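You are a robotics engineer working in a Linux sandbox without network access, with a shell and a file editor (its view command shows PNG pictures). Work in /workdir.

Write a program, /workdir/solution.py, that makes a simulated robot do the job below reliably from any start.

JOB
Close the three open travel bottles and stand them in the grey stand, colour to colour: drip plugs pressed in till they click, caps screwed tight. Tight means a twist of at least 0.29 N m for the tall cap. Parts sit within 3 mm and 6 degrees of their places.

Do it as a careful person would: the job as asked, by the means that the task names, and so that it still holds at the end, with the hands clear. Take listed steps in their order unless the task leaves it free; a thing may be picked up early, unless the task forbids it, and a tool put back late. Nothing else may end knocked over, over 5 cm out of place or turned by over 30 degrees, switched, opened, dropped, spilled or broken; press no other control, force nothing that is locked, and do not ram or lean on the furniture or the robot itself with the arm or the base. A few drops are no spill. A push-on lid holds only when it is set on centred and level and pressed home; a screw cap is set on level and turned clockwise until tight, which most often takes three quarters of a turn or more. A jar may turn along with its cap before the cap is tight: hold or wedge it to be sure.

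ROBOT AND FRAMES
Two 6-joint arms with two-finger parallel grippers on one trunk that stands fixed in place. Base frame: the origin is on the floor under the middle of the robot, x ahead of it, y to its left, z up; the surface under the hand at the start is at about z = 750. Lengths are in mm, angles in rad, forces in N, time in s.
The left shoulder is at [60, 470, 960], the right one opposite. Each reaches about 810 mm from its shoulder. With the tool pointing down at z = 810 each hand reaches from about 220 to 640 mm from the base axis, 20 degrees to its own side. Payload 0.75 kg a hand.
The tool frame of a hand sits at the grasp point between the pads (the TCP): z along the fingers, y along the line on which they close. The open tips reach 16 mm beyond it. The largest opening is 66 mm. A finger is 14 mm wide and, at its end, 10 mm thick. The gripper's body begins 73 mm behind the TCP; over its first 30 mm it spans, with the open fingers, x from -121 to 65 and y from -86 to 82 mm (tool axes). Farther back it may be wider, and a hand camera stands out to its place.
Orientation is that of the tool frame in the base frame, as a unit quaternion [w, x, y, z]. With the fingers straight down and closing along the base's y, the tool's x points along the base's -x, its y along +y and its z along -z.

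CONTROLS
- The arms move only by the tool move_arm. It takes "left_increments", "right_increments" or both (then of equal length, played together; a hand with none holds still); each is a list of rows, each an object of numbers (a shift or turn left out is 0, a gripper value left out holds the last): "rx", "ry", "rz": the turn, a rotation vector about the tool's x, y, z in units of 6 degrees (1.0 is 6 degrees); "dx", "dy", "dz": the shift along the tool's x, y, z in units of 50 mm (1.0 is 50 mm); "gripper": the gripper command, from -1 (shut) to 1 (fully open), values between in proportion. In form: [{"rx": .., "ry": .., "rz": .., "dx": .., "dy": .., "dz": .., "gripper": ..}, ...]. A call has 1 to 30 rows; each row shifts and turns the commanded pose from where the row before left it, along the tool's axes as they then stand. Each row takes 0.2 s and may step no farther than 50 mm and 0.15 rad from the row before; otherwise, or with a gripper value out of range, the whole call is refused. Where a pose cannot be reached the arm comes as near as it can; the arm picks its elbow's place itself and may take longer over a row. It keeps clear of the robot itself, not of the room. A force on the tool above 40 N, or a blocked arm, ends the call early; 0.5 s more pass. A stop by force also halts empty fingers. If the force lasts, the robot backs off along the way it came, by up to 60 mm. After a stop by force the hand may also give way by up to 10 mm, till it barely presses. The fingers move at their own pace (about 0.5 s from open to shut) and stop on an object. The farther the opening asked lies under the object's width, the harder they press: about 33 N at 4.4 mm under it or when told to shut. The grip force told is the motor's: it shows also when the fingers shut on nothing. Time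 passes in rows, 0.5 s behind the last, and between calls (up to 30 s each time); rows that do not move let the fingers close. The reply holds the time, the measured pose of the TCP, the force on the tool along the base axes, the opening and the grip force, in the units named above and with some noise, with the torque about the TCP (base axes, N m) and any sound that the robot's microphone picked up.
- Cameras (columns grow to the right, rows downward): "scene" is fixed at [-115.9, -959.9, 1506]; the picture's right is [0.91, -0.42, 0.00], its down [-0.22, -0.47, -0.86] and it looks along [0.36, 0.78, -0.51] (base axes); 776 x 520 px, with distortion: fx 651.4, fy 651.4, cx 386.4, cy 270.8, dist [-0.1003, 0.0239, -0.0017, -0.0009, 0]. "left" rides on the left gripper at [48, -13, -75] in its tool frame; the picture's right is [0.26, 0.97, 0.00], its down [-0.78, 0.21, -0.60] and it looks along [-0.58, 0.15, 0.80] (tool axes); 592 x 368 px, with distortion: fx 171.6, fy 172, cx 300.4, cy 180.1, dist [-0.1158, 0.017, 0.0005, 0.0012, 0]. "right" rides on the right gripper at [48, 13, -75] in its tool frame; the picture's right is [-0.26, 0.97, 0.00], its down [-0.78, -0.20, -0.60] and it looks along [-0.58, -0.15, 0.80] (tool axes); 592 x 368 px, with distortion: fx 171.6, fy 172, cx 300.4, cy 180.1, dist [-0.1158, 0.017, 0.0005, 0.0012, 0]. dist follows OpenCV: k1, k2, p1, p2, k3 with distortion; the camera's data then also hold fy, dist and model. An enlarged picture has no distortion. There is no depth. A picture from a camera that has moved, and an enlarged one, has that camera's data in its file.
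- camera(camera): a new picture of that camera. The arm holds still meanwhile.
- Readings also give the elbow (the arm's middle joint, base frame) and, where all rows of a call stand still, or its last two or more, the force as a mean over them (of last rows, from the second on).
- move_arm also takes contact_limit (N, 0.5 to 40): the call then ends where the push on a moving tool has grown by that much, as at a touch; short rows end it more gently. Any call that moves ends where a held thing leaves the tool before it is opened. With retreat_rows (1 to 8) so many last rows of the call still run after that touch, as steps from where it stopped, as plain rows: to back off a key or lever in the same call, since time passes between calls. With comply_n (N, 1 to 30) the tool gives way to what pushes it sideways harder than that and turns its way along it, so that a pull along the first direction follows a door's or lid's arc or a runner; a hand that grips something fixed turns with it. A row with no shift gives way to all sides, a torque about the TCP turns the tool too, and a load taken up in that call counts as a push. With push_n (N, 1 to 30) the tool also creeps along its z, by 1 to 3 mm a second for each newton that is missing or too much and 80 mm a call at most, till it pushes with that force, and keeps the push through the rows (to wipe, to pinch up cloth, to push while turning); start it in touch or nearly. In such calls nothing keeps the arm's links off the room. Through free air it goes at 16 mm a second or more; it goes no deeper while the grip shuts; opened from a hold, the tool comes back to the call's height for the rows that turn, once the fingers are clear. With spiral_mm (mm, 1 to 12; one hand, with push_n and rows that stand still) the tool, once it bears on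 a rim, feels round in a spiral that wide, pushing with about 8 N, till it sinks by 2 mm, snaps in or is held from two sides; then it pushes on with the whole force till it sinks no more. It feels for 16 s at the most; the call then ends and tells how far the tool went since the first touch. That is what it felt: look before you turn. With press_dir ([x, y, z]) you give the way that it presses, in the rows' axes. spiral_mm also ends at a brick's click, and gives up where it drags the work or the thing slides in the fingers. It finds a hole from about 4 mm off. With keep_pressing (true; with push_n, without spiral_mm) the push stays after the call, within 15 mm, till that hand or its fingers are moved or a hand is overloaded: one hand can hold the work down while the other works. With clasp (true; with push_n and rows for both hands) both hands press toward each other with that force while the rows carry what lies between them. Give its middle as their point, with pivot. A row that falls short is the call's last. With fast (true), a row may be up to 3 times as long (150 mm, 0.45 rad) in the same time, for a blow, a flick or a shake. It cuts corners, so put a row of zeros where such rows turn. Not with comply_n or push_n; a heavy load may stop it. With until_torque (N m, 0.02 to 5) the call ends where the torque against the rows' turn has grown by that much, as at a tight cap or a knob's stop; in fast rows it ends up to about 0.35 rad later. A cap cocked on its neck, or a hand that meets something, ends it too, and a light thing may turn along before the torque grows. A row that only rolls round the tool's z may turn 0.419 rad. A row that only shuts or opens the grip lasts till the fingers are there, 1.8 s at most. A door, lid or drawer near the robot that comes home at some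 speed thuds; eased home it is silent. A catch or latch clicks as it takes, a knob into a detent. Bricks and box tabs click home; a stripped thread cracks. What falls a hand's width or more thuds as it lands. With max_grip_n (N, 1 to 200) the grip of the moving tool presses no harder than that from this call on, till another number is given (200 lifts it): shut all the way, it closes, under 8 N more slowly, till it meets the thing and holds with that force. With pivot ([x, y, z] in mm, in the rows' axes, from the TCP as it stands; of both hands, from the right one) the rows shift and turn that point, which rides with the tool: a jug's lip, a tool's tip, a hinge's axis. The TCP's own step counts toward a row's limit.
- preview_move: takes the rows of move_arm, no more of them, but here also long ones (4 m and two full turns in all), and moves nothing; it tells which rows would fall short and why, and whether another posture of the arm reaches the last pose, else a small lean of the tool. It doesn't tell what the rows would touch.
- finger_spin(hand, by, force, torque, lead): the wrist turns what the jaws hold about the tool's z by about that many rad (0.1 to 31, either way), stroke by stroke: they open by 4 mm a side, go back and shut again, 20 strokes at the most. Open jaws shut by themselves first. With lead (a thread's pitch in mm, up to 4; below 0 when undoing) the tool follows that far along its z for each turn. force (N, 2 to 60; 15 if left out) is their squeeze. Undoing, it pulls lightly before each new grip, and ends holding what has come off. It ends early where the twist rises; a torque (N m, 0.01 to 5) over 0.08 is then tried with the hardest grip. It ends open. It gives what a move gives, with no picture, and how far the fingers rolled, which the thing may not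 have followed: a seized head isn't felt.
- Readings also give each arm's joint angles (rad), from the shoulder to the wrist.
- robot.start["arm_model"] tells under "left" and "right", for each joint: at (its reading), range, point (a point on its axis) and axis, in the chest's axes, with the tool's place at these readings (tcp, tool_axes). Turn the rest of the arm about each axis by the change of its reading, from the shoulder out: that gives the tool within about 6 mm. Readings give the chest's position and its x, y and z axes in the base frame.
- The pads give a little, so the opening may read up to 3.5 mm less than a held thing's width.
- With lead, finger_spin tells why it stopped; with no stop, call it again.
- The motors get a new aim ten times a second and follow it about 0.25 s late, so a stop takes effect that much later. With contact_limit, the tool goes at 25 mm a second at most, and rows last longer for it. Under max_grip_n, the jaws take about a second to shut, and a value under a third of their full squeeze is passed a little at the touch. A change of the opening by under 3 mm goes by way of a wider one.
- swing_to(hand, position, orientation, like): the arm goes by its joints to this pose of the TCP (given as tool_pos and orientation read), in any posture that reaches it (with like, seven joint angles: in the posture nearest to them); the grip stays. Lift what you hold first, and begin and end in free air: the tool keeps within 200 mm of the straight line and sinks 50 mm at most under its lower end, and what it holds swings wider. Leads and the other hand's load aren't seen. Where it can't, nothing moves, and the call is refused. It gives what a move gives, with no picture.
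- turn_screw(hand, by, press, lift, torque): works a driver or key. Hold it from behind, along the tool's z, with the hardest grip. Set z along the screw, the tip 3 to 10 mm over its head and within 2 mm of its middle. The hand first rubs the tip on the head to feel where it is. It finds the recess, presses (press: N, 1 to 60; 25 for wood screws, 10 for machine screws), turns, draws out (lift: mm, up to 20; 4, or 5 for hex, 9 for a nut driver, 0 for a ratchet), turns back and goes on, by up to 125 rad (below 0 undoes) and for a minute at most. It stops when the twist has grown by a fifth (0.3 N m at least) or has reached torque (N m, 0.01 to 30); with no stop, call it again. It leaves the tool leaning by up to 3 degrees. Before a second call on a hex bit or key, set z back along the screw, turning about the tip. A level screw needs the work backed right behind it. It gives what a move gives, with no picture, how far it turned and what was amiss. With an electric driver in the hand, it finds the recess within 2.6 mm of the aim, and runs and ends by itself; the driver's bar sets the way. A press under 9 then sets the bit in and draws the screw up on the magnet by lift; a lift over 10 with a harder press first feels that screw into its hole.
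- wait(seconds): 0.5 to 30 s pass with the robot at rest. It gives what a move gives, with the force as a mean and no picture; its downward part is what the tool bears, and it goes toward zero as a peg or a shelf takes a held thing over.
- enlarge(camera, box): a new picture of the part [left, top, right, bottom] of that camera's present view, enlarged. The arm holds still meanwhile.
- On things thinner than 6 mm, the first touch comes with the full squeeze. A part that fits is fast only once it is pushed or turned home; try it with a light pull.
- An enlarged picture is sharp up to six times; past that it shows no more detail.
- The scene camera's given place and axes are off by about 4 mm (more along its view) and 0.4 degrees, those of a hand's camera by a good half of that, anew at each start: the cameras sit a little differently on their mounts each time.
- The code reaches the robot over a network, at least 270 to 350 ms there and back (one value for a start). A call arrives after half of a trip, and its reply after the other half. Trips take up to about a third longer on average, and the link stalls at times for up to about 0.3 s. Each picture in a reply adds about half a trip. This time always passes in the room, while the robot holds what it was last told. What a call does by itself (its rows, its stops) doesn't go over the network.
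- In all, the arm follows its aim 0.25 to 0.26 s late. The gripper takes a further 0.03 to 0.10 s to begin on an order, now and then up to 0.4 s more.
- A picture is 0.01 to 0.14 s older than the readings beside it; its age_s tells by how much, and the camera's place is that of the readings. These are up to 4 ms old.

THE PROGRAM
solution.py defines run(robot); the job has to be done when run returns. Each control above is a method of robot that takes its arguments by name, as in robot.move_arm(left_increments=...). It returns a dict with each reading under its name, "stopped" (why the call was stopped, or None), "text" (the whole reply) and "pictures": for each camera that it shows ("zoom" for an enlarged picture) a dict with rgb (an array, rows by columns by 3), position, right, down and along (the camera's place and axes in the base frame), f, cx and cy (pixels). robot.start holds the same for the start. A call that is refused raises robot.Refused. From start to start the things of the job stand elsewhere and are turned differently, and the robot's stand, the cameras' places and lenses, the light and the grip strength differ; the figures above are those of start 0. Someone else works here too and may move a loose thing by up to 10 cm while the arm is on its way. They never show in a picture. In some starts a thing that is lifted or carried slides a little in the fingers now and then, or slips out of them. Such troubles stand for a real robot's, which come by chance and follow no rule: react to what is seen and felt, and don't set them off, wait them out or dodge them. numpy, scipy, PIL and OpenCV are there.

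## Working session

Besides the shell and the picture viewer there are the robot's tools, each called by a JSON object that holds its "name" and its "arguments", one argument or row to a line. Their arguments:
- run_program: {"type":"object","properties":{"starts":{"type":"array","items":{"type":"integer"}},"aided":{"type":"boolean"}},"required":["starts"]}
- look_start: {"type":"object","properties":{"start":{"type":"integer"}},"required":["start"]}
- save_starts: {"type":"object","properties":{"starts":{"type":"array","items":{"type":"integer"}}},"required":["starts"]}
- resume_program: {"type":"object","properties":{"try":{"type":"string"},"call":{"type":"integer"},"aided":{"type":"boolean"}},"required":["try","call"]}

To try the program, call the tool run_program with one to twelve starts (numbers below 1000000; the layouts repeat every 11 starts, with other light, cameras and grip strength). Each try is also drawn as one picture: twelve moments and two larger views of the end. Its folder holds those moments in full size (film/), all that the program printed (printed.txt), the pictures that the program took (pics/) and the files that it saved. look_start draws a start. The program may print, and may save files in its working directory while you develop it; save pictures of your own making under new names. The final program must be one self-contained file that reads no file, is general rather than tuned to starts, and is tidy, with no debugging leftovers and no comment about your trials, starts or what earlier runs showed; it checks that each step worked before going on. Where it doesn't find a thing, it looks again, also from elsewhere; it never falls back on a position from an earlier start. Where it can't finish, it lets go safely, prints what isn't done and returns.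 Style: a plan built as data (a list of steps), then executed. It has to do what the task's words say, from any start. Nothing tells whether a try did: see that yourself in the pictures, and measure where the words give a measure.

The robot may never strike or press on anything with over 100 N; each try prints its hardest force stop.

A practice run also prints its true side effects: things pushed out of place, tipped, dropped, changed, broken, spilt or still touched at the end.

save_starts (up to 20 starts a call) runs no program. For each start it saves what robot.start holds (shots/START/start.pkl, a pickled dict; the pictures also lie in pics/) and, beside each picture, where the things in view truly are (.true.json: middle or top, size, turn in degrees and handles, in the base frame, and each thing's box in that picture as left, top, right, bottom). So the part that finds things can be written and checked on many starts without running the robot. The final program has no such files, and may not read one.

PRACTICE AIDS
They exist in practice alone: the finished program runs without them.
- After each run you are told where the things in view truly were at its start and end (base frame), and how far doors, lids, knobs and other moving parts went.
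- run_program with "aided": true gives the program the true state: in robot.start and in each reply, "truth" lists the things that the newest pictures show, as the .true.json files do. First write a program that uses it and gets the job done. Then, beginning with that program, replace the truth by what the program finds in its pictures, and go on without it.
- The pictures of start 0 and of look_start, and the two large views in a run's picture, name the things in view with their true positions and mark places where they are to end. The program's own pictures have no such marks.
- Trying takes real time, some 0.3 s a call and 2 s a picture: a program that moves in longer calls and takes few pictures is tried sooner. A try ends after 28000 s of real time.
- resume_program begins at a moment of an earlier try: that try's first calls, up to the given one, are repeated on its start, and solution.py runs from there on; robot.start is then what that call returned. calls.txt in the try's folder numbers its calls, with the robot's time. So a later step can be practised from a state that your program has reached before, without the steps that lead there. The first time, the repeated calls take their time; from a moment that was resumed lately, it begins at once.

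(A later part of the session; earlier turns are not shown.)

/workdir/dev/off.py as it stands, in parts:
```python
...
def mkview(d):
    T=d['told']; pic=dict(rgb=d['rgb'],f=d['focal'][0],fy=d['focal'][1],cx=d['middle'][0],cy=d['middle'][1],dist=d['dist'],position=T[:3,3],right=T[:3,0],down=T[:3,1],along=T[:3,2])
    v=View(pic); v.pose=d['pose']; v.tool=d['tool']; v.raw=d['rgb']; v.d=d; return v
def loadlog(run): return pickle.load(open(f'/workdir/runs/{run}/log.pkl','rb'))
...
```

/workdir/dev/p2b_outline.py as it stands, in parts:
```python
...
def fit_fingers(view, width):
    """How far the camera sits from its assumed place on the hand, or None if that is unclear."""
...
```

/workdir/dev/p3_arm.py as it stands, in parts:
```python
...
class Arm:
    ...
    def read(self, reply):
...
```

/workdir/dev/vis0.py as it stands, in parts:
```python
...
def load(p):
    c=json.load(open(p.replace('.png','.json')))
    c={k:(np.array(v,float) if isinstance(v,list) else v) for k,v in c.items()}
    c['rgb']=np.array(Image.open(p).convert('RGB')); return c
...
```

```bash
cd /workdir/dev; cat p3_arm.py x_common.py off.py
```

```text
# ---------------------------------------------------------------- one arm

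FULL_OPENING = 66.0


class Arm:
    """One arm: its readings, the pose it was told, and the calibration that links them to the room."""

    def __init__(self, robot, side):
        self.robot, self.side = robot, side
        start = robot.start
        chest = frame(np.array(start["chest axes"]).T, start["chest position"])
        self.told = Chain(start["arm_model"][side], chest)
        self.true = Chain(start["arm_model"][side], chest)
        self.lens = View(start["pictures"][side])
        self.read(start)
        self.told_mount = inverse(self.told.pose(self.joints)) @ self.lens.told
        self.mount = self.told_mount
        self.aim = self.joints.copy()
        self.way = np.zeros(6)
        self.trim = np.zeros((2, 6))
        self.sightings = []
        self.in_step = False

    # readings

    def read(self, reply):
        self.reply = reply
        w, x, y, z = reply[f"{self.side}_orientation"]
        pose = frame(Rotation.from_quat([x, y, z, w]).as_matrix(), reply[f"{self.side}_tool_pos"])
        joints = np.array(reply[f"{self.side}_joint angles"])[Chain.JOINTS]
        self.joints = self.refined(joints, pose, 8e-4)
        self.width = reply[f"{self.side}_width"]
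        self.force = np.array(reply[f"{self.side}_wrist_force"], float)
        self.moment = np.array(reply[f"{self.side}_moment"], float)

    def refined(self, joints, pose, turn_noise):
        weight = 1 / np.repeat([0.1, turn_noise], 3)
        slope = np.r_[self.told.jacobian(joints) * weight[:, None], np.eye(6) / 5e-4]
        error = np.r_[gap(self.told.pose(joints), pose) * weight, np.zeros(6)]
        return joints + np.linalg.lstsq(slope, error, rcond=None)[0]

    @property
    def pose(self):
        return self.true.pose(self.joints)

    def heading_to(self, point):
        return bearing(point - self.true.shoulder)

    def distance_to(self, point):
        return norm((point - self.true.shoulder)[:2])

    def solve(self, pose):
        joints = self.true.solve(pose, 0.1)
        if joints is None:
            raise Setback(f"the {self.side} arm cannot reach {pose[:3, 3].round()}")
        return joints

    # pictures

    def look(self, points=None, margin=0.0):
        """A picture from the hand, enlarged to the points and so many millimetres around them."""
        self.lens.pose = self.pose @ self.mount
        view = take_picture(self.robot, self.side, self.lens, points, margin)
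        view.joints = self.refined(self.joints, view.told @ inverse(self.told_mount), 2e-4)
        self.place(view)
        return view

    def place(self, view):
        view.tool = self.true.pose(view.joints)
        view.pose = view.tool @ self.mount

    def sight_stand(self, view, stand):
        """Keep what a picture of the stand tells of the camera's true pose."""
        seen, score = spot_stand(view, stand.centre, 70)
        if score < 0.3:
            return False
        start = stand_as_seen(stand, seen) @ view.pose
        pose, curvature, share = fit_to_stand(view, stand, start, [30] * 3 + [0.1] * 3)
        if share < 0.4:
            return False
        spread = np.linalg.inv(curvature + np.eye(6) * 1e-6) + np.diag([0.4] * 3 + [0.003] * 3) ** 2
        weight = np.linalg.cholesky(np.linalg.inv(spread)).T
        self.sightings.append((view.joints, pose, stand.centre, weight))
        return True

    def calibrate(self, mount_shift=None):
        """Fit the joints' zeros, the base and the camera's mount to the sightings of the stand."""
        prior = np.array([0.02] * 3 + [0.035] * 3 + [12, 12, 5, 0.015, 0.015, 0.04] + [2.5] * 3 + [0.005] * 3)
        expected = np.zeros(len(prior))
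        if mount_shift is not None:
            expected[12:15], prior[12:15] = mount_shift, 0.3

        def adopt(x):
            self.true.zero = x[:6]
            self.true.base = self.told.base @ nudge(x[6:12])
            self.mount = shifted(self.told_mount @ nudge(np.r_[0, 0, 0, x[15:]]), x[12:15])

        def misfit(scaled):
            adopt(expected + scaled * prior)
            errors = [scaled]
            for joints, pose, centre, weight in self.sightings:
                change = self.true.pose(joints) @ self.mount @ inverse(pose)
                errors.append(weight @ np.r_[carry(change, centre) - centre, turn_of(change)])
            return np.concatenate(errors)

        fit = least_squares(misfit, np.zeros(len(prior)), loss="soft_l1", f_scale=2.5)
        return misfit(fit.x)[len(prior):].reshape(-1, 6)

    # motion

    def lead(self, joints, way):
        """How far the aim has to lie ahead of each joint, against weight and friction."""
        elbow, wrist, tool = self.told.links(joints)
        outward = unit((wrist - self.told.shoulder) * [1, 1, 0])
        arm, fore, hand = ((b - a) @ outward for a, b in
                           ((self.told.shoulder, wrist), (elbow, wrist), (wrist, tool[:3, 3])))
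        sag = np.array([0, 0.039 * arm + 0.012 * hand, 0.036 * fore + 0.01 * hand, 0, 0.022 * hand, 0])
        drag = np.array([4.5, 2 + 0.56 * sag[1], 7.0, 2.0, 2.5, 5.5])
        trim = np.where(way > 0, self.trim[0], self.trim[1]) * abs(way)
        return (way * drag - sag) / 1000 + trim

    def aims_for(self, path):
        """The aims that lead the joints along a path, with the slack taken up first."""
        aims, previous = [], self.joints
        for joints in path:
            step = joints - previous
            moving = abs(step) > 4e-4
            way = np.where(moving, np.sign(step), self.way)
            if not aims and (way != self.way).any():
                slack = previous + self.lead(previous, np.where(way != self.way, 0.6 * way, way))
                aims.append(np.where(way != self.way, slack, self.aim))
            self.way, previous = way, np.where(moving, joints, previous)
            aims.append(joints + self.lead(joints, way))
        return aims

    def rows_for(self, aims):
        rows, pose = [], self.told.pose(self.aim)
        for aim in aims:
            target = self.told.pose(aim)
            step = gap(pose, target)
            count = int(max(norm(step[:3]) / 48, norm(step[3:]) / 0.147)) + 1
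            start = pose
            for k in range(1, count + 1):
                after = blend(start, target, k / count)
                local = inverse(pose) @ after
                values = np.r_[local[:3, 3] / 50, turn_of(local) / (6 * DEG)]
                rows.append(dict(zip(("dx", "dy", "dz", "rx", "ry", "rz"), map(float, values))))
                pose = after
            self.aim = aim
        return rows

    def send(self, rows, **options):
        """Play rows; a call that ends early leaves the told pose unknown."""
        for first in range(0, len(rows), 30):
            self.read(self.robot.move_arm(**{f"{self.side}_increments": rows[first:first + 30]}, **options))
            if self.reply["stopped"]:
                self.in_step = False
                return False
        return True

    def swing(self, joints):
        """Go by the joints, which also makes the told pose known again."""
        self.way = np.where(abs(joints - self.joints) > 2e-3, np.sign(joints - self.joints), 0)
        aim = joints + self.lead(joints, self.way)
        pose = self.told.pose(aim)
        x, y, z, w = Rotation.from_matrix(pose[:3, :3]).as_quat()
        try:
            self.read(self.robot.swing_to(hand=self.side, position=pose[:3, 3].tolist(),
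                                          orientation=[w, x, y, z], like=np.insert(aim, 2, 0).tolist()))
        except self.robot.Refused as reason:
            raise Setback(f"the {self.side} arm found no way: {reason}")
        self.aim, self.in_step = aim, not self.reply["stopped"]

    def follow(self, path, opening=None, **options):
        if not self.in_step:
            self.swing(self.joints)
        rows = self.rows_for(self.aims_for(path))
        if opening is not None:
            rows[0]["gripper"] = grip_value(opening)
        return self.send(rows, **options)

    def line(self, pose, speed=120.0):
        """The joint path of a straight move, eased at both ends."""
        here = self.pose
        step = gap(here, pose)
        count = int(max(norm(step[:3]) / speed, norm(step[3:]) / 0.55) / 0.2 * 1.25) + 2
        shares = np.arange(1, count + 1) / count
        shares = shares - np.sin(2 * np.pi * shares) / (2 * np.pi) * 0.35
        return [self.solve(blend(here, pose, share)) for share in shares]

    def go(self, pose, speed=120.0, opening=None):
        if not self.follow(self.line(pose, speed), opening):
            raise Setback(f"the {self.side} arm was stopped: {self.reply['stopped']}")

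    def grip(self, opening, force=200):
        self.send([{"gripper": grip_value(opening)}], max_grip_n=force)


def grip_value(opening):
    return float(np.clip(2 * opening / FULL_OPENING - 1, -1, 1))


def take_picture(robot, camera, lens, points=None, margin=0.0):
    if points is not None:
        around = np.r_[np.eye(3), -np.eye(3)] * margin
        pixels = lens.project(np.reshape(points, (-1, 1, 3)) + around).reshape(-1, 2)
        low, high = pixels.min(0), pixels.max(0)
        half = np.maximum((high - low) / 2, lens.size / 12)
        middle = np.clip((low + high) / 2, np.minimum(half, lens.size / 2),
                         np.maximum(lens.size - half, lens.size / 2))
        box = np.r_[np.maximum(middle - half, 0), np.minimum(middle + half, lens.size)]
        if (half < 0.42 * lens.size).all():
            reply = robot.enlarge(camera=camera, box=[int(round(v)) for v in box])
            return View(reply["pictures"]["zoom"])
    return View(robot.camera(camera=camera)["pictures"][camera])


import pickle, time
np.set_printoptions(suppress=True,precision=1,linewidth=200)
LOG=[]
def keep(tag,view,**kw):
    LOG.append(dict(tag=tag,rgb=np.clip(view.raw,0,255).astype(np.uint8),focal=view.focal,middle=view.middle,dist=view.dist,told=view.told,pose=view.pose,tool=view.tool,**kw))
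def save(): pickle.dump(LOG,open('log.pkl','wb'))
_init=View.__init__
def _vi(self,picture):
    _init(self,picture); self.raw=picture['rgb']; self.serial=None
View.__init__=_vi
def jmove(arm,q,opening=None):
    d=q-arm.joints; n=int(max(abs(d).max()/0.12,norm(gap(arm.pose,arm.true.pose(q))[:3])/40))+2
    s=np.arange(1,n+1)/n; s=s-np.sin(2*np.pi*s)/(2*np.pi)*0.2
    if not arm.follow([arm.joints+d*k for k in s],opening): print('stopped',arm.reply['stopped'])
def park(arm):
    jmove(arm,arm.solve(frame(hand_axes(0),arm.true.shoulder*[1,1,0]+[290,0,1030])))
def show(arm,tag,target=None):
    r=arm.reply; extra={k:v for k,v in r.items() if k not in START_KEYS and 'allow' not in k and k!='truth'}
    print(tag,arm.side[0],'t',r['time'],'p',arm.pose[:3,3],'' if target is None else f'err {gap(target,arm.pose)[:3]} {gap(target,arm.pose)[3:]/DEG}','F',arm.force,'M',r[arm.side+'_moment'],'w',arm.width,r[arm.side+'_gripper_force'],r['stopped'] or '',extra or '')
def truth(reply,name): return [t for t in reply.get('truth',[]) if t['name']==name]
def setup(robot,sides=SIDES):
    global START_KEYS
    START_KEYS=set(robot.start)
    arms={s:Arm(robot,s) for s in SIDES}
    for a in arms.values(): park(a)
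    r=robot.camera(camera='scene'); scene=View(r['pictures']['scene'])
    t=truth(r,'bottle stand')+truth(robot.start,'bottle stand')
    stand=Stand(np.array(t[0]['centre'][:2]+[STAND_Z]) if t else np.array([448,-61,STAND_Z]),np.pi/2)
    pts=[stand.hole(c) for c in COLOURS]
    for s in sides:
        a=arms[s]; D=a.distance_to(stand.centre); h=a.heading_to(stand.centre)
        for out,side,z,lean,roll in ((0,0,1000,0,0),(20,0,930,0,-60),(20,0,930,0,60),(-60,100,950,0,30),(-60,-100,950,0,-30),(-50,0,925,40,0),(-130,0,950,65,0),(-30,0,950,35,160)):
            rad=min(D+out,530+200*np.sin(lean*DEG)); hh=h+side/rad
            p=a.true.shoulder+rad*level(hh); p[2]=z
            q=a.true.solve(frame(hand_axes(hh,lean*DEG,roll*DEG*a.true.sign),p))
            if q is None: print('no ik',out,lean,roll); continue
            jmove(a,q); v=a.look(pts,45 if len(a.sightings)<2 else 32)
            ok=a.sight_stand(v,stand); keep('cal'+s,v,ok=ok,joints=v.joints)
            if ok: e=a.calibrate()
        print(s,len(a.sightings),'res',e.std(0),'zero',a.true.zero*1000,'mount',gap(a.told_mount,a.mount)[:3])
        if s!=sides[-1]: park(a)
    return arms,stand,scene
import glob,pickle,json,time,sys
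for _f in sorted(glob.glob('/workdir/dev/p[0-9]*.py')): exec(compile(open(_f).read(),_f,'exec'))
from PIL import Image
np.set_printoptions(suppress=True,precision=2,linewidth=200)
def mkview(d):
    T=d['told']; pic=dict(rgb=d['rgb'],f=d['focal'][0],fy=d['focal'][1],cx=d['middle'][0],cy=d['middle'][1],dist=d['dist'],position=T[:3,3],right=T[:3,0],down=T[:3,1],along=T[:3,2])
    v=View(pic); v.pose=d['pose']; v.tool=d['tool']; v.raw=d['rgb']; v.d=d; return v
def loadlog(run): return pickle.load(open(f'/workdir/runs/{run}/log.pkl','rb'))
def sheet(ims,cols,scale=1.0,out='/workdir/pics/a.png'):
    w=max(i.shape[1] for i in ims);h=max(i.shape[0] for i in ims); rows=(len(ims)+cols-1)//cols
    W=np.zeros((h*rows,w*cols,3),np.uint8)
    for k,i in enumerate(ims): W[h*(k//cols):h*(k//cols)+i.shape[0],w*(k%cols):w*(k%cols)+i.shape[1]]=i
    if scale!=1: W=cv2.resize(W,None,fx=scale,fy=scale,interpolation=cv2.INTER_AREA)
    Image.fromarray(W).save(out)
def dots(im,px,col=(255,255,0),r=1):
    for p in np.reshape(px,(-1,2)):
        if np.isfinite(p).all() and abs(p).max()<5000: cv2.circle(im,(int(p[0]*8),int(p[1]*8)),int(r*8),col,-1,cv2.LINE_AA,3)
def bright(im,g=0.55): return (255*(im/255.)**g).astype(np.uint8)
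```

```bash
cd /workdir; cat dev/x1.py; cat show_truth.py; python3 - <<'E'
import json,glob
for s in range(11):
    seen={}
    for f in sorted(glob.glob(f'shots/{s}/pics/*.true.json')):
        d=json.load(open(f))
        for t in (d if isinstance(d,list) else d['things']):
            k=(t['name'],tuple(t.get('centre',t.get('top',[]))))
            seen[k]=t
    print('--',s)
    for k,t in seen.items():
        if any(w in k[0] for w in ('bottle','plug','cap')): print('  ',{a:b for a,b in t.items() if a not in('box','size')})
E
```

```text
def run(robot):
    arms,stand,scene=setup(robot,('right','left'))
    a=arms['left']
    v=take_picture(robot,'scene',scene,[stand.hole(c) for c in COLOURS],60)
    seen,sc=spot_stand(v,stand.centre,50); p,_,sh=fit_to_stand(v,stand,stand_as_seen(stand,seen)@v.pose,[10]*3+[.007]*3); print('scene',sc,sh,gap(v.pose,p)[:3],gap(v.pose,p)[3:]/DEG); fix=p@inverse(v.pose)
    for w in (66,30,14,0):
        a.grip(w); a.send([{}]); v=a.look(carry(a.pose,[[0,-40,10],[0,40,10],[0,0,-15]]),8); keep('fingers',v,w=a.width,mount=a.mount)
    a.grip(66)
    c=np.array([400,150,900.])
    h=a.heading_to(c)
    for lean,dh,rolls in ((0,0,range(-160,161,32)),(40,0,range(-160,161,64)),(75,0,range(-160,161,64)),(35,-110,range(-150,151,60))):
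        for roll in rolls:
            q=a.true.solve(frame(hand_axes(h+dh*DEG,lean*DEG,roll*DEG),c+[0,0,60*(lean>50)+30]))
            if q is None: continue
            jmove(a,q); v=take_picture(robot,'scene',scene,carry(a.pose,[[0,0,10],[0,0,-130]]),100); v.pose=fix@v.pose; v.tool=a.pose; keep('carve',v)
    save()
import json,glob,sys
for s in range(20):
    th={}
    for c in ['scene','left','right']:
        d=json.load(open(f'shots/{s}/pics/000_{c}.true.json'))
        for t in d['things']:
            th.setdefault((t['name'],tuple(t['centre'])),[t,[]])[1].append(c[0])
    print('start',s)
    for k in sorted(th):
        t,cs=th[k]
        print('  ',t['name'],t['centre'],t['size'],'yaw',t['yaw'],'tilt',t['tilt'],t['foot_top_z'],''.join(cs), {k:v for k,v in t.items() if k not in ('name','centre','size','yaw','tilt','foot_top_z','box')} or '')
-- 0
   {'name': 'blue-banded bottle', 'centre': [559.0, -31.0, 796.0], 'yaw': 63.0, 'tilt': 0, 'foot_top_z': [750.0, 842.0]}
   {'name': 'pink-banded bottle', 'centre': [459.0, 182.0, 802.0], 'yaw': 126.0, 'tilt': 0, 'foot_top_z': [756.0, 848.0]}
   {'name': 'green-banded bottle', 'centre': [384.0, 176.0, 802.0], 'yaw': 137.0, 'tilt': 0, 'foot_top_z': [756.0, 848.0]}
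   {'name': 'drip plug', 'centre': [404.0, -187.0, 768.0], 'yaw': 160.0, 'tilt': 6, 'foot_top_z': [755.0, 782.0]}
   {'name': 'tall cap', 'centre': [284.0, 272.0, 766.0], 'yaw': -178.0, 'tilt': 0, 'foot_top_z': [750.0, 783.0]}
   {'name': 'drip plug', 'centre': [480.0, -15.0, 767.0], 'yaw': 162.0, 'tilt': 0, 'foot_top_z': [756.0, 779.0]}
   {'name': 'tall cap', 'centre': [434.0, -137.0, 772.0], 'yaw': 139.0, 'tilt': 0, 'foot_top_z': [756.0, 789.0]}
   {'name': 'drip plug', 'centre': [449.0, 99.0, 767.0], 'yaw': -168.0, 'tilt': 0, 'foot_top_z': [756.0, 779.0]}
   {'name': 'tall cap', 'centre': [318.0, -265.0, 764.0], 'yaw': -2.0, 'tilt': 90, 'foot_top_z': [747.0, 781.0]}
   {'name': 'bottle stand', 'centre': [348.0, -11.0, 769.0], 'yaw': -90.0, 'tilt': 0, 'foot_top_z': [756.0, 782.0]}
   {'name': 'bottle board', 'centre': [383.0, -21.0, 758.0], 'yaw': -90.0, 'tilt': 0, 'foot_top_z': [750.0, 766.0]}
-- 1
   {'name': 'blue-banded bottle', 'centre': [399.0, 142.0, 796.0], 'yaw': 174.0, 'tilt': 0, 'foot_top_z': [750.0, 842.0]}
   {'name': 'pink-banded bottle', 'centre': [437.0, -260.0, 802.0], 'yaw': -65.0, 'tilt': 0, 'foot_top_z': [756.0, 848.0]}
   {'name': 'green-banded bottle', 'centre': [546.0, -169.0, 802.0], 'yaw': -29.0, 'tilt': 0, 'foot_top_z': [756.0, 848.0]}
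   {'name': 'drip plug', 'centre': [447.0, -360.0, 759.0], 'yaw': -141.0, 'tilt': 117, 'foot_top_z': [740.0, 778.0]}
   {'name': 'tall cap', 'centre': [589.0, -53.0, 766.0], 'yaw': -98.0, 'tilt': 0, 'foot_top_z': [750.0, 783.0]}
   {'name': 'drip plug', 'centre': [458.0, -42.0, 767.0], 'yaw': 66.0, 'tilt': 0, 'foot_top_z': [756.0, 779.0]}
   {'name': 'tall cap', 'centre': [313.0, -300.0, 772.0], 'yaw': 130.0, 'tilt': 0, 'foot_top_z': [756.0, 789.0]}
   {'name': 'drip plug', 'centre': [330.0, -152.0, 767.0], 'yaw': -41.0, 'tilt': 0, 'foot_top_z': [756.0, 779.0]}
   {'name': 'tall cap', 'centre': [455.0, 64.0, 772.0], 'yaw': -22.0, 'tilt': 0, 'foot_top_z': [756.0, 789.0]}
   {'name': 'bottle stand', 'centre': [398.0, -111.0, 769.0], 'yaw': -90.0, 'tilt': 0, 'foot_top_z': [756.0, 782.0]}
   {'name': 'bottle board', 'centre': [433.0, -121.0, 758.0], 'yaw': -90.0, 'tilt': 0, 'foot_top_z': [750.0, 766.0]}
-- 2
   {'name': 'blue-banded bottle', 'centre': [423.0, 88.0, 802.0], 'yaw': 103.0, 'tilt': 0, 'foot_top_z': [756.0, 848.0]}
   {'name': 'pink-banded bottle', 'centre': [513.0, 137.0, 802.0], 'yaw': -147.0, 'tilt': 0, 'foot_top_z': [756.0, 848.0]}
   {'name': 'green-banded bottle', 'centre': [585.0, -69.0, 796.0], 'yaw': 155.0, 'tilt': 0, 'foot_top_z': [750.0, 842.0]}
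   {'name': 'drip plug', 'centre': [638.0, -265.0, 761.0], 'yaw': -88.0, 'tilt': 0, 'foot_top_z': [750.0, 773.0]}
   {'name': 'tall cap', 'centre': [459.0, -116.0, 772.0], 'yaw': -99.0, 'tilt': 0, 'foot_top_z': [756.0, 789.0]}
   {'name': 'drip plug', 'centre': [498.0, -182.0, 767.0], 'yaw': 104.0, 'tilt': 0, 'foot_top_z': [756.0, 779.0]}
   {'name': 'tall cap', 'centre': [586.0, 31.0, 766.0], 'yaw': 61.0, 'tilt': 0, 'foot_top_z': [750.0, 783.0]}
   {'name': 'drip plug', 'centre': [411.0, -359.0, 761.0], 'yaw': -115.0, 'tilt': 0, 'foot_top_z': [750.0, 773.0]}
   {'name': 'tall cap', 'centre': [295.0, -86.0, 770.0], 'yaw': -10.0, 'tilt': 15, 'foot_top_z': [749.0, 790.0]}
   {'name': 'bottle stand', 'centre': [398.0, -61.0, 769.0], 'yaw': -90.0, 'tilt': 0, 'foot_top_z': [756.0, 782.0]}
   {'name': 'bottle board', 'centre': [433.0, -71.0, 758.0], 'yaw': -90.0, 'tilt': 0, 'foot_top_z': [750.0, 766.0]}
-- 3
   {'name': 'blue-banded bottle', 'centre': [598.0, 108.0, 796.0], 'yaw': 38.0, 'tilt': 0, 'foot_top_z': [750.0, 842.0]}
   {'name': 'pink-banded bottle', 'centre': [451.0, 97.0, 802.0], 'yaw': -117.0, 'tilt': 0, 'foot_top_z': [756.0, 848.0]}
   {'name': 'green-banded bottle', 'centre': [520.0, 33.0, 802.0], 'yaw': 36.0, 'tilt': 0, 'foot_top_z': [756.0, 848.0]}
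   {'name': 'drip plug', 'centre': [467.0, -188.0, 767.0], 'yaw': -25.0, 'tilt': 0, 'foot_top_z': [756.0, 779.0]}
   {'name': 'tall cap', 'centre': [297.0, -17.0, 770.0], 'yaw': -76.0, 'tilt': 17, 'foot_top_z': [749.0, 791.0]}
   {'name': 'drip plug', 'centre': [278.0, -130.0, 759.0], 'yaw': -119.0, 'tilt': 117, 'foot_top_z': [740.0, 778.0]}
   {'name': 'tall cap', 'centre': [583.0, -206.0, 766.0], 'yaw': 97.0, 'tilt': 0, 'foot_top_z': [750.0, 783.0]}
   {'name': 'drip plug', 'centre': [332.0, -307.0, 759.0], 'yaw': -172.0, 'tilt': 117, 'foot_top_z': [742.0, 776.0]}
   {'name': 'tall cap', 'centre': [513.0, -30.0, 772.0], 'yaw': -148.0, 'tilt': 0, 'foot_top_z': [756.0, 789.0]}
   {'name': 'bottle stand', 'centre': [398.0, -61.0, 769.0], 'yaw': -90.0, 'tilt': 0, 'foot_top_z': [756.0, 782.0]}
   {'name': 'bottle board', 'centre': [433.0, -71.0, 758.0], 'yaw': -90.0, 'tilt': 0, 'foot_top_z': [750.0, 766.0]}
   {'name': 'washed cap', 'centre': [361.0, -535.0, 767.0], 'yaw': -90.0, 'tilt': 0, 'foot_top_z': [756.0, 778.0]}
-- 4
   {'name': 'blue-banded bottle', 'centre': [439.0, 163.0, 796.0], 'yaw': -116.0, 'tilt': 0, 'foot_top_z': [750.0, 842.0]}
   {'name': 'pink-banded bottle', 'centre': [644.0, -90.0, 796.0], 'yaw': 123.0, 'tilt': 0, 'foot_top_z': [750.0, 842.0]}
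   {'name': 'green-banded bottle', 'centre': [596.0, 128.0, 796.0], 'yaw': -35.0, 'tilt': 0, 'foot_top_z': [750.0, 842.0]}
   {'name': 'drip plug', 'centre': [526.0, -396.0, 761.0], 'yaw': -110.0, 'tilt': 0, 'foot_top_z': [750.0, 773.0]}
   {'name': 'tall cap', 'centre': [362.0, 115.0, 766.0], 'yaw': -76.0, 'tilt': 0, 'foot_top_z': [750.0, 783.0]}
   {'name': 'drip plug', 'centre': [625.0, 8.0, 761.0], 'yaw': 39.0, 'tilt': 0, 'foot_top_z': [750.0, 773.0]}
   {'name': 'tall cap', 'centre': [325.0, -109.0, 764.0], 'yaw': -80.0, 'tilt': 90, 'foot_top_z': [747.0, 781.0]}
   {'name': 'drip plug', 'centre': [559.0, -194.0, 767.0], 'yaw': 75.0, 'tilt': 0, 'foot_top_z': [756.0, 779.0]}
   {'name': 'tall cap', 'centre': [326.0, 14.0, 764.0], 'yaw': 82.0, 'tilt': 90, 'foot_top_z': [746.0, 783.0]}
   {'name': 'bottle stand', 'centre': [448.0, -111.0, 769.0], 'yaw': -90.0, 'tilt': 0, 'foot_top_z': [756.0, 782.0]}
   {'name': 'bottle board', 'centre': [483.0, -121.0, 758.0], 'yaw': -90.0, 'tilt': 0, 'foot_top_z': [750.0, 766.0]}
-- 5
   {'name': 'blue-banded bottle', 'centre': [327.0, 251.0, 802.0], 'yaw': -156.0, 'tilt': 0, 'foot_top_z': [756.0, 848.0]}
   {'name': 'pink-banded bottle', 'centre': [615.0, 145.0, 796.0], 'yaw': 13.0, 'tilt': 0, 'foot_top_z': [750.0, 842.0]}
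   {'name': 'green-banded bottle', 'centre': [339.0, 349.0, 796.0], 'yaw': -149.0, 'tilt': 0, 'foot_top_z': [750.0, 842.0]}
   {'name': 'drip plug', 'centre': [330.0, 129.0, 767.0], 'yaw': -94.0, 'tilt': 0, 'foot_top_z': [756.0, 779.0]}
   {'name': 'tall cap', 'centre': [594.0, 40.0, 764.0], 'yaw': 88.0, 'tilt': 89, 'foot_top_z': [744.0, 785.0]}
   {'name': 'drip plug', 'centre': [328.0, -25.0, 767.0], 'yaw': 60.0, 'tilt': 0, 'foot_top_z': [756.0, 779.0]}
   {'name': 'tall cap', 'centre': [501.0, 97.0, 772.0], 'yaw': 65.0, 'tilt': 0, 'foot_top_z': [756.0, 789.0]}
   {'name': 'drip plug', 'centre': [458.0, 4.0, 767.0], 'yaw': -23.0, 'tilt': 0, 'foot_top_z': [756.0, 779.0]}
   {'name': 'tall cap', 'centre': [495.0, -72.0, 772.0], 'yaw': 55.0, 'tilt': 0, 'foot_top_z': [756.0, 789.0]}
   {'name': 'bottle stand', 'centre': [398.0, 89.0, 769.0], 'yaw': -90.0, 'tilt': 0, 'foot_top_z': [756.0, 782.0]}
   {'name': 'bottle board', 'centre': [433.0, 79.0, 758.0], 'yaw': -90.0, 'tilt': 0, 'foot_top_z': [750.0, 766.0]}
   {'name': 'bottle leaflet', 'centre': [775.0, 190.0, 883.0], 'yaw': -94.0, 'tilt': 0, 'foot_top_z': [750.0, 1015.0]}
-- 6
   {'name': 'blue-banded bottle', 'centre': [626.0, 81.0, 796.0], 'yaw': 8.0, 'tilt': 0, 'foot_top_z': [750.0, 842.0]}
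   {'name': 'pink-banded bottle', 'centre': [524.0, 276.0, 802.0], 'yaw': -111.0, 'tilt': 0, 'foot_top_z': [756.0, 848.0]}
   {'name': 'green-banded bottle', 'centre': [460.0, 298.0, 802.0], 'yaw': 115.0, 'tilt': 0, 'foot_top_z': [756.0, 848.0]}
   {'name': 'drip plug', 'centre': [284.0, 259.0, 761.0], 'yaw': 180.0, 'tilt': 0, 'foot_top_z': [750.0, 773.0]}
   {'name': 'tall cap', 'centre': [486.0, -132.0, 766.0], 'yaw': 108.0, 'tilt': 0, 'foot_top_z': [750.0, 783.0]}
   {'name': 'drip plug', 'centre': [568.0, -9.0, 764.0], 'yaw': -61.0, 'tilt': 25, 'foot_top_z': [747.0, 781.0]}
   {'name': 'tall cap', 'centre': [290.0, 81.0, 766.0], 'yaw': -6.0, 'tilt': 0, 'foot_top_z': [750.0, 783.0]}
   {'name': 'drip plug', 'centre': [550.0, 123.0, 767.0], 'yaw': 137.0, 'tilt': 0, 'foot_top_z': [756.0, 779.0]}
   {'name': 'tall cap', 'centre': [539.0, -149.0, 766.0], 'yaw': -18.0, 'tilt': 0, 'foot_top_z': [750.0, 783.0]}
   {'name': 'bottle stand', 'centre': [398.0, 139.0, 769.0], 'yaw': -90.0, 'tilt': 0, 'foot_top_z': [756.0, 782.0]}
   {'name': 'bottle board', 'centre': [433.0, 129.0, 758.0], 'yaw': -90.0, 'tilt': 0, 'foot_top_z': [750.0, 766.0]}
   {'name': 'washed cap', 'centre': [361.0, -455.0, 767.0], 'yaw': -90.0, 'tilt': 0, 'foot_top_z': [756.0, 778.0]}
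-- 7
   {'name': 'blue-banded bottle', 'centre': [463.0, -363.0, 796.0], 'yaw': 142.0, 'tilt': 0, 'foot_top_z': [750.0, 842.0]}
   {'name': 'pink-banded bottle', 'centre': [646.0, 8.0, 796.0], 'yaw': -3.0, 'tilt': 0, 'foot_top_z': [750.0, 842.0]}
   {'name': 'green-banded bottle', 'centre': [365.0, 83.0, 802.0], 'yaw': 87.0, 'tilt': 0, 'foot_top_z': [756.0, 848.0]}
   {'name': 'drip plug', 'centre': [332.0, 14.0, 759.0], 'yaw': -156.0, 'tilt': 117, 'foot_top_z': [742.0, 776.0]}
   {'name': 'tall cap', 'centre': [589.0, -220.0, 772.0], 'yaw': 177.0, 'tilt': 0, 'foot_top_z': [756.0, 789.0]}
   {'name': 'drip plug', 'centre': [619.0, 93.0, 764.0], 'yaw': 50.0, 'tilt': 25, 'foot_top_z': [747.0, 781.0]}
   {'name': 'tall cap', 'centre': [425.0, -302.0, 766.0], 'yaw': 98.0, 'tilt': 0, 'foot_top_z': [750.0, 783.0]}
   {'name': 'drip plug', 'centre': [507.0, -18.0, 767.0], 'yaw': -176.0, 'tilt': 0, 'foot_top_z': [756.0, 779.0]}
   {'name': 'tall cap', 'centre': [633.0, -85.0, 766.0], 'yaw': 8.0, 'tilt': 0, 'foot_top_z': [750.0, 783.0]}
   {'name': 'washed cap', 'centre': [411.0, -535.0, 767.0], 'yaw': -90.0, 'tilt': 0, 'foot_top_z': [756.0, 778.0]}
   {'name': 'bottle brush', 'centre': [478.0, -595.0, 812.0], 'yaw': -90.0, 'tilt': 0, 'foot_top_z': [756.0, 868.0]}
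   {'name': 'washed cap', 'centre': [411.0, -595.0, 767.0], 'yaw': -90.0, 'tilt': 0, 'foot_top_z': [756.0, 778.0]}
-- 8
   {'name': 'blue-banded bottle', 'centre': [496.0, 173.0, 802.0], 'yaw': -158.0, 'tilt': 0, 'foot_top_z': [756.0, 848.0]}
   {'name': 'pink-banded bottle', 'centre': [587.0, -118.0, 796.0], 'yaw': 1.0, 'tilt': 0, 'foot_top_z': [750.0, 842.0]}
   {'name': 'green-banded bottle', 'centre': [331.0, 264.0, 796.0], 'yaw': 8.0, 'tilt': 0, 'foot_top_z': [750.0, 842.0]}
   {'name': 'drip plug', 'centre': [312.0, -137.0, 767.0], 'yaw': 0.0, 'tilt': 0, 'foot_top_z': [756.0, 779.0]}
   {'name': 'tall cap', 'centre': [324.0, -4.0, 772.0], 'yaw': -61.0, 'tilt': 0, 'foot_top_z': [756.0, 789.0]}
   {'name': 'drip plug', 'centre': [517.0, -296.0, 761.0], 'yaw': 75.0, 'tilt': 0, 'foot_top_z': [750.0, 773.0]}
   {'name': 'tall cap', 'centre': [536.0, 61.0, 772.0], 'yaw': 56.0, 'tilt': 0, 'foot_top_z': [756.0, 789.0]}
   {'name': 'drip plug', 'centre': [519.0, -75.0, 767.0], 'yaw': 125.0, 'tilt': 0, 'foot_top_z': [756.0, 779.0]}
   {'name': 'tall cap', 'centre': [314.0, -184.0, 772.0], 'yaw': -105.0, 'tilt': 0, 'foot_top_z': [756.0, 789.0]}
   {'name': 'bottle stand', 'centre': [398.0, -11.0, 769.0], 'yaw': -90.0, 'tilt': 0, 'foot_top_z': [756.0, 782.0]}
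   {'name': 'bottle board', 'centre': [433.0, -21.0, 758.0], 'yaw': -90.0, 'tilt': 0, 'foot_top_z': [750.0, 766.0]}
-- 9
   {'name': 'blue-banded bottle', 'centre': [577.0, 123.0, 796.0], 'yaw': -132.0, 'tilt': 0, 'foot_top_z': [750.0, 842.0]}
   {'name': 'pink-banded bottle', 'centre': [362.0, 310.0, 796.0], 'yaw': -84.0, 'tilt': 0, 'foot_top_z': [750.0, 842.0]}
   {'name': 'green-banded bottle', 'centre': [544.0, 270.0, 796.0], 'yaw': 147.0, 'tilt': 0, 'foot_top_z': [750.0, 842.0]}
   {'name': 'drip plug', 'centre': [518.0, 66.0, 767.0], 'yaw': -14.0, 'tilt': 0, 'foot_top_z': [756.0, 779.0]}
   {'name': 'tall cap', 'centre': [468.0, 82.0, 772.0], 'yaw': 12.0, 'tilt': 0, 'foot_top_z': [756.0, 789.0]}
   {'name': 'drip plug', 'centre': [344.0, -207.0, 759.0], 'yaw': 9.0, 'tilt': 117, 'foot_top_z': [742.0, 776.0]}
   {'name': 'tall cap', 'centre': [618.0, -183.0, 766.0], 'yaw': 50.0, 'tilt': 0, 'foot_top_z': [750.0, 783.0]}
   {'name': 'drip plug', 'centre': [604.0, -2.0, 761.0], 'yaw': -81.0, 'tilt': 0, 'foot_top_z': [750.0, 773.0]}
   {'name': 'tall cap', 'centre': [479.0, -269.0, 766.0], 'yaw': 164.0, 'tilt': 0, 'foot_top_z': [750.0, 783.0]}
   {'name': 'bottle stand', 'centre': [398.0, 39.0, 769.0], 'yaw': -90.0, 'tilt': 0, 'foot_top_z': [756.0, 782.0]}
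   {'name': 'bottle board', 'centre': [433.0, 29.0, 758.0], 'yaw': -90.0, 'tilt': 0, 'foot_top_z': [750.0, 766.0]}
   {'name': 'washed cap', 'centre': [361.0, -435.0, 767.0], 'yaw': -90.0, 'tilt': 0, 'foot_top_z': [756.0, 778.0]}
   {'name': 'bottle brush', 'centre': [428.0, -495.0, 812.0], 'yaw': -90.0, 'tilt': 0, 'foot_top_z': [756.0, 868.0]}
   {'name': 'washed cap', 'centre': [361.0, -495.0, 767.0], 'yaw': -90.0, 'tilt': 0, 'foot_top_z': [756.0, 778.0]}
-- 10
   {'name': 'blue-banded bottle', 'centre': [593.0, -108.0, 796.0], 'yaw': -132.0, 'tilt': 0, 'foot_top_z': [750.0, 842.0]}
   {'name': 'pink-banded bottle', 'centre': [535.0, 229.0, 802.0], 'yaw': 144.0, 'tilt': 0, 'foot_top_z': [756.0, 848.0]}
   {'name': 'green-banded bottle', 'centre': [540.0, 77.0, 802.0], 'yaw': 129.0, 'tilt': 0, 'foot_top_z': [756.0, 848.0]}
   {'name': 'drip plug', 'centre': [414.0, -110.0, 759.0], 'yaw': -34.0, 'tilt': 117, 'foot_top_z': [740.0, 778.0]}
   {'name': 'tall cap', 'centre': [463.0, 21.0, 772.0], 'yaw': 98.0, 'tilt': 0, 'foot_top_z': [756.0, 789.0]}
   {'name': 'drip plug', 'centre': [518.0, 175.0, 767.0], 'yaw': 97.0, 'tilt': 0, 'foot_top_z': [756.0, 779.0]}
   {'name': 'tall cap', 'centre': [465.0, 94.0, 772.0], 'yaw': 67.0, 'tilt': 0, 'foot_top_z': [756.0, 789.0]}
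   {'name': 'drip plug', 'centre': [498.0, -103.0, 759.0], 'yaw': -17.0, 'tilt': 117, 'foot_top_z': [740.0, 778.0]}
   {'name': 'tall cap', 'centre': [316.0, 29.0, 772.0], 'yaw': -57.0, 'tilt': 0, 'foot_top_z': [756.0, 789.0]}
   {'name': 'washed cap', 'centre': [361.0, -335.0, 767.0], 'yaw': -90.0, 'tilt': 0, 'foot_top_z': [756.0, 778.0]}
   {'name': 'bottle brush', 'centre': [428.0, -395.0, 812.0], 'yaw': -90.0, 'tilt': 0, 'foot_top_z': [756.0, 868.0]}
   {'name': 'bottle stand', 'centre': [398.0, 139.0, 769.0], 'yaw': -90.0, 'tilt': 0, 'foot_top_z': [756.0, 782.0]}
   {'name': 'washed cap', 'centre': [361.0, -395.0, 767.0], 'yaw': -90.0, 'tilt': 0, 'foot_top_z': [756.0, 778.0]}
   {'name': 'bottle board', 'centre': [433.0, 129.0, 758.0], 'yaw': -90.0, 'tilt': 0, 'foot_top_z': [750.0, 766.0]}
```

View /workdir/start0/pics/000_scene.png

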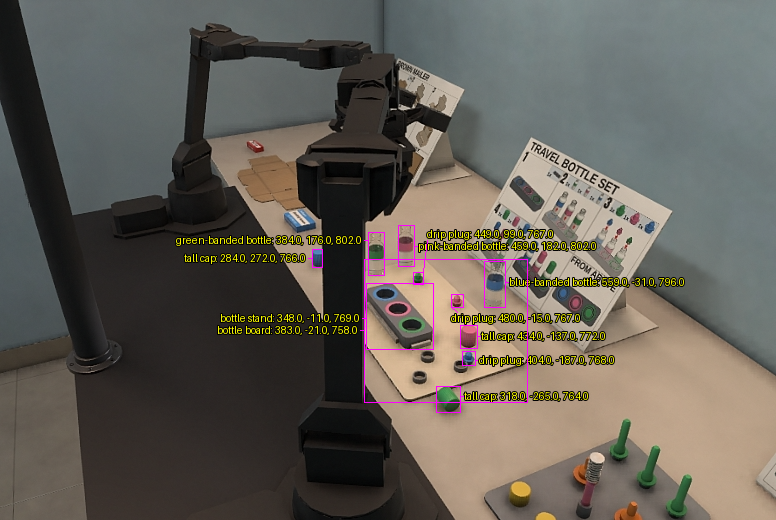

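```bash
cd /workdir; ls runs; for r in runs/00[5-7]*; do echo $r; grep -h "mount" $r/printed.txt | cut -c1-220; done; cat dev/a10.py
```

```text
002_start0
003_start0
004_start1
004_start16
004_start2
004_start9
005_start4
005_start7
006_start4
006_start7
007_start2
007_start5
runs/005_start4
runs/005_start7
runs/006_start4
runs/006_start7
runs/007_start2
right 8 res [0.2 0.4 0.4 0.3 0.5 0.3] zero [  1.7   3.5   0.9 -25.2 -22.1  53.9] mount [ 1.7 -0.6 -0.5]
left 8 res [0.2 0.2 0.3 0.1 0.4 0.2] zero [  0.1  -3.7  -4.8  -7.7 -11.2 -41.9] mount [ 3.6 -1.2 -3.6]
runs/007_start5
right 8 res [0.4 0.3 0.3 0.3 0.3 0.2] zero [  0.8  -6.9  -0.4  -5.  -34.7 -10.4] mount [ 2.  -1.7 -5.7]
left 8 res [3.9 3.6 0.9 0.8 0.7 1.7] zero [ -2.1 -13.1   2.2  35.3  37.   37.4] mount [-1.4  0.5  1.7]
exec(open('off.py').read())
class Fake: pass
out={s:[] for s in SIDES}
for s in range(20):
    r=Fake(); r.start=pickle.load(open(f'../shots/{s}/start.pkl','rb'))
    for h in SIDES:
        a=Arm(r,h); v=a.lens; v.tool=a.pose; sh=fit_fingers(v,a.width)
        if sh is not None: out[h].append(sh)
for h in SIDES: print(h,len(out[h]),np.mean(out[h],0),np.std(out[h],0))
print(a.told_mount)
```

```bash
cd /workdir/dev; cat > a11.py <<'E'
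exec(open('off.py').read())
for run in ('007_start2','007_start5'):
    L=loadlog(run)
    for d in L:
        if d['tag']=='fingers':
            v=mkview(d); print(run,d['w'],fit_fingers(v,d['w']))
E
python3 a11.py; cat ../runs/006_start4/printed.txt | head; cat ../runs/007_start5/printed.txt | head
```

```text
007_start2 65.8 [-3.16  0.22 -2.23]
007_start2 29.9 [-2.87  0.14 -2.88]
007_start2 14.0 [-2.72  0.16 -3.12]
007_start2 0.0 None
007_start5 66.2 [-2.72 -0.46 -2.47]
007_start5 29.9 [-2.68 -0.36 -2.36]
007_start5 14.1 [-2.29 -0.38 -3.17]
007_start5 0.0 [-2.56 -0.4  -1.17]
right 8 res [0.4 0.3 0.3 0.3 0.3 0.2] zero [  0.8  -6.9  -0.4  -5.  -34.7 -10.4] mount [ 2.  -1.7 -5.7]
left 8 res [3.9 3.6 0.9 0.8 0.7 1.7] zero [ -2.1 -13.1   2.2  35.3  37.   37.4] mount [-1.4  0.5  1.7]
scene 0.7519639730453491 1.0 [0.8 6.1 0.8] [-0.5 -0.5  0.1]
```

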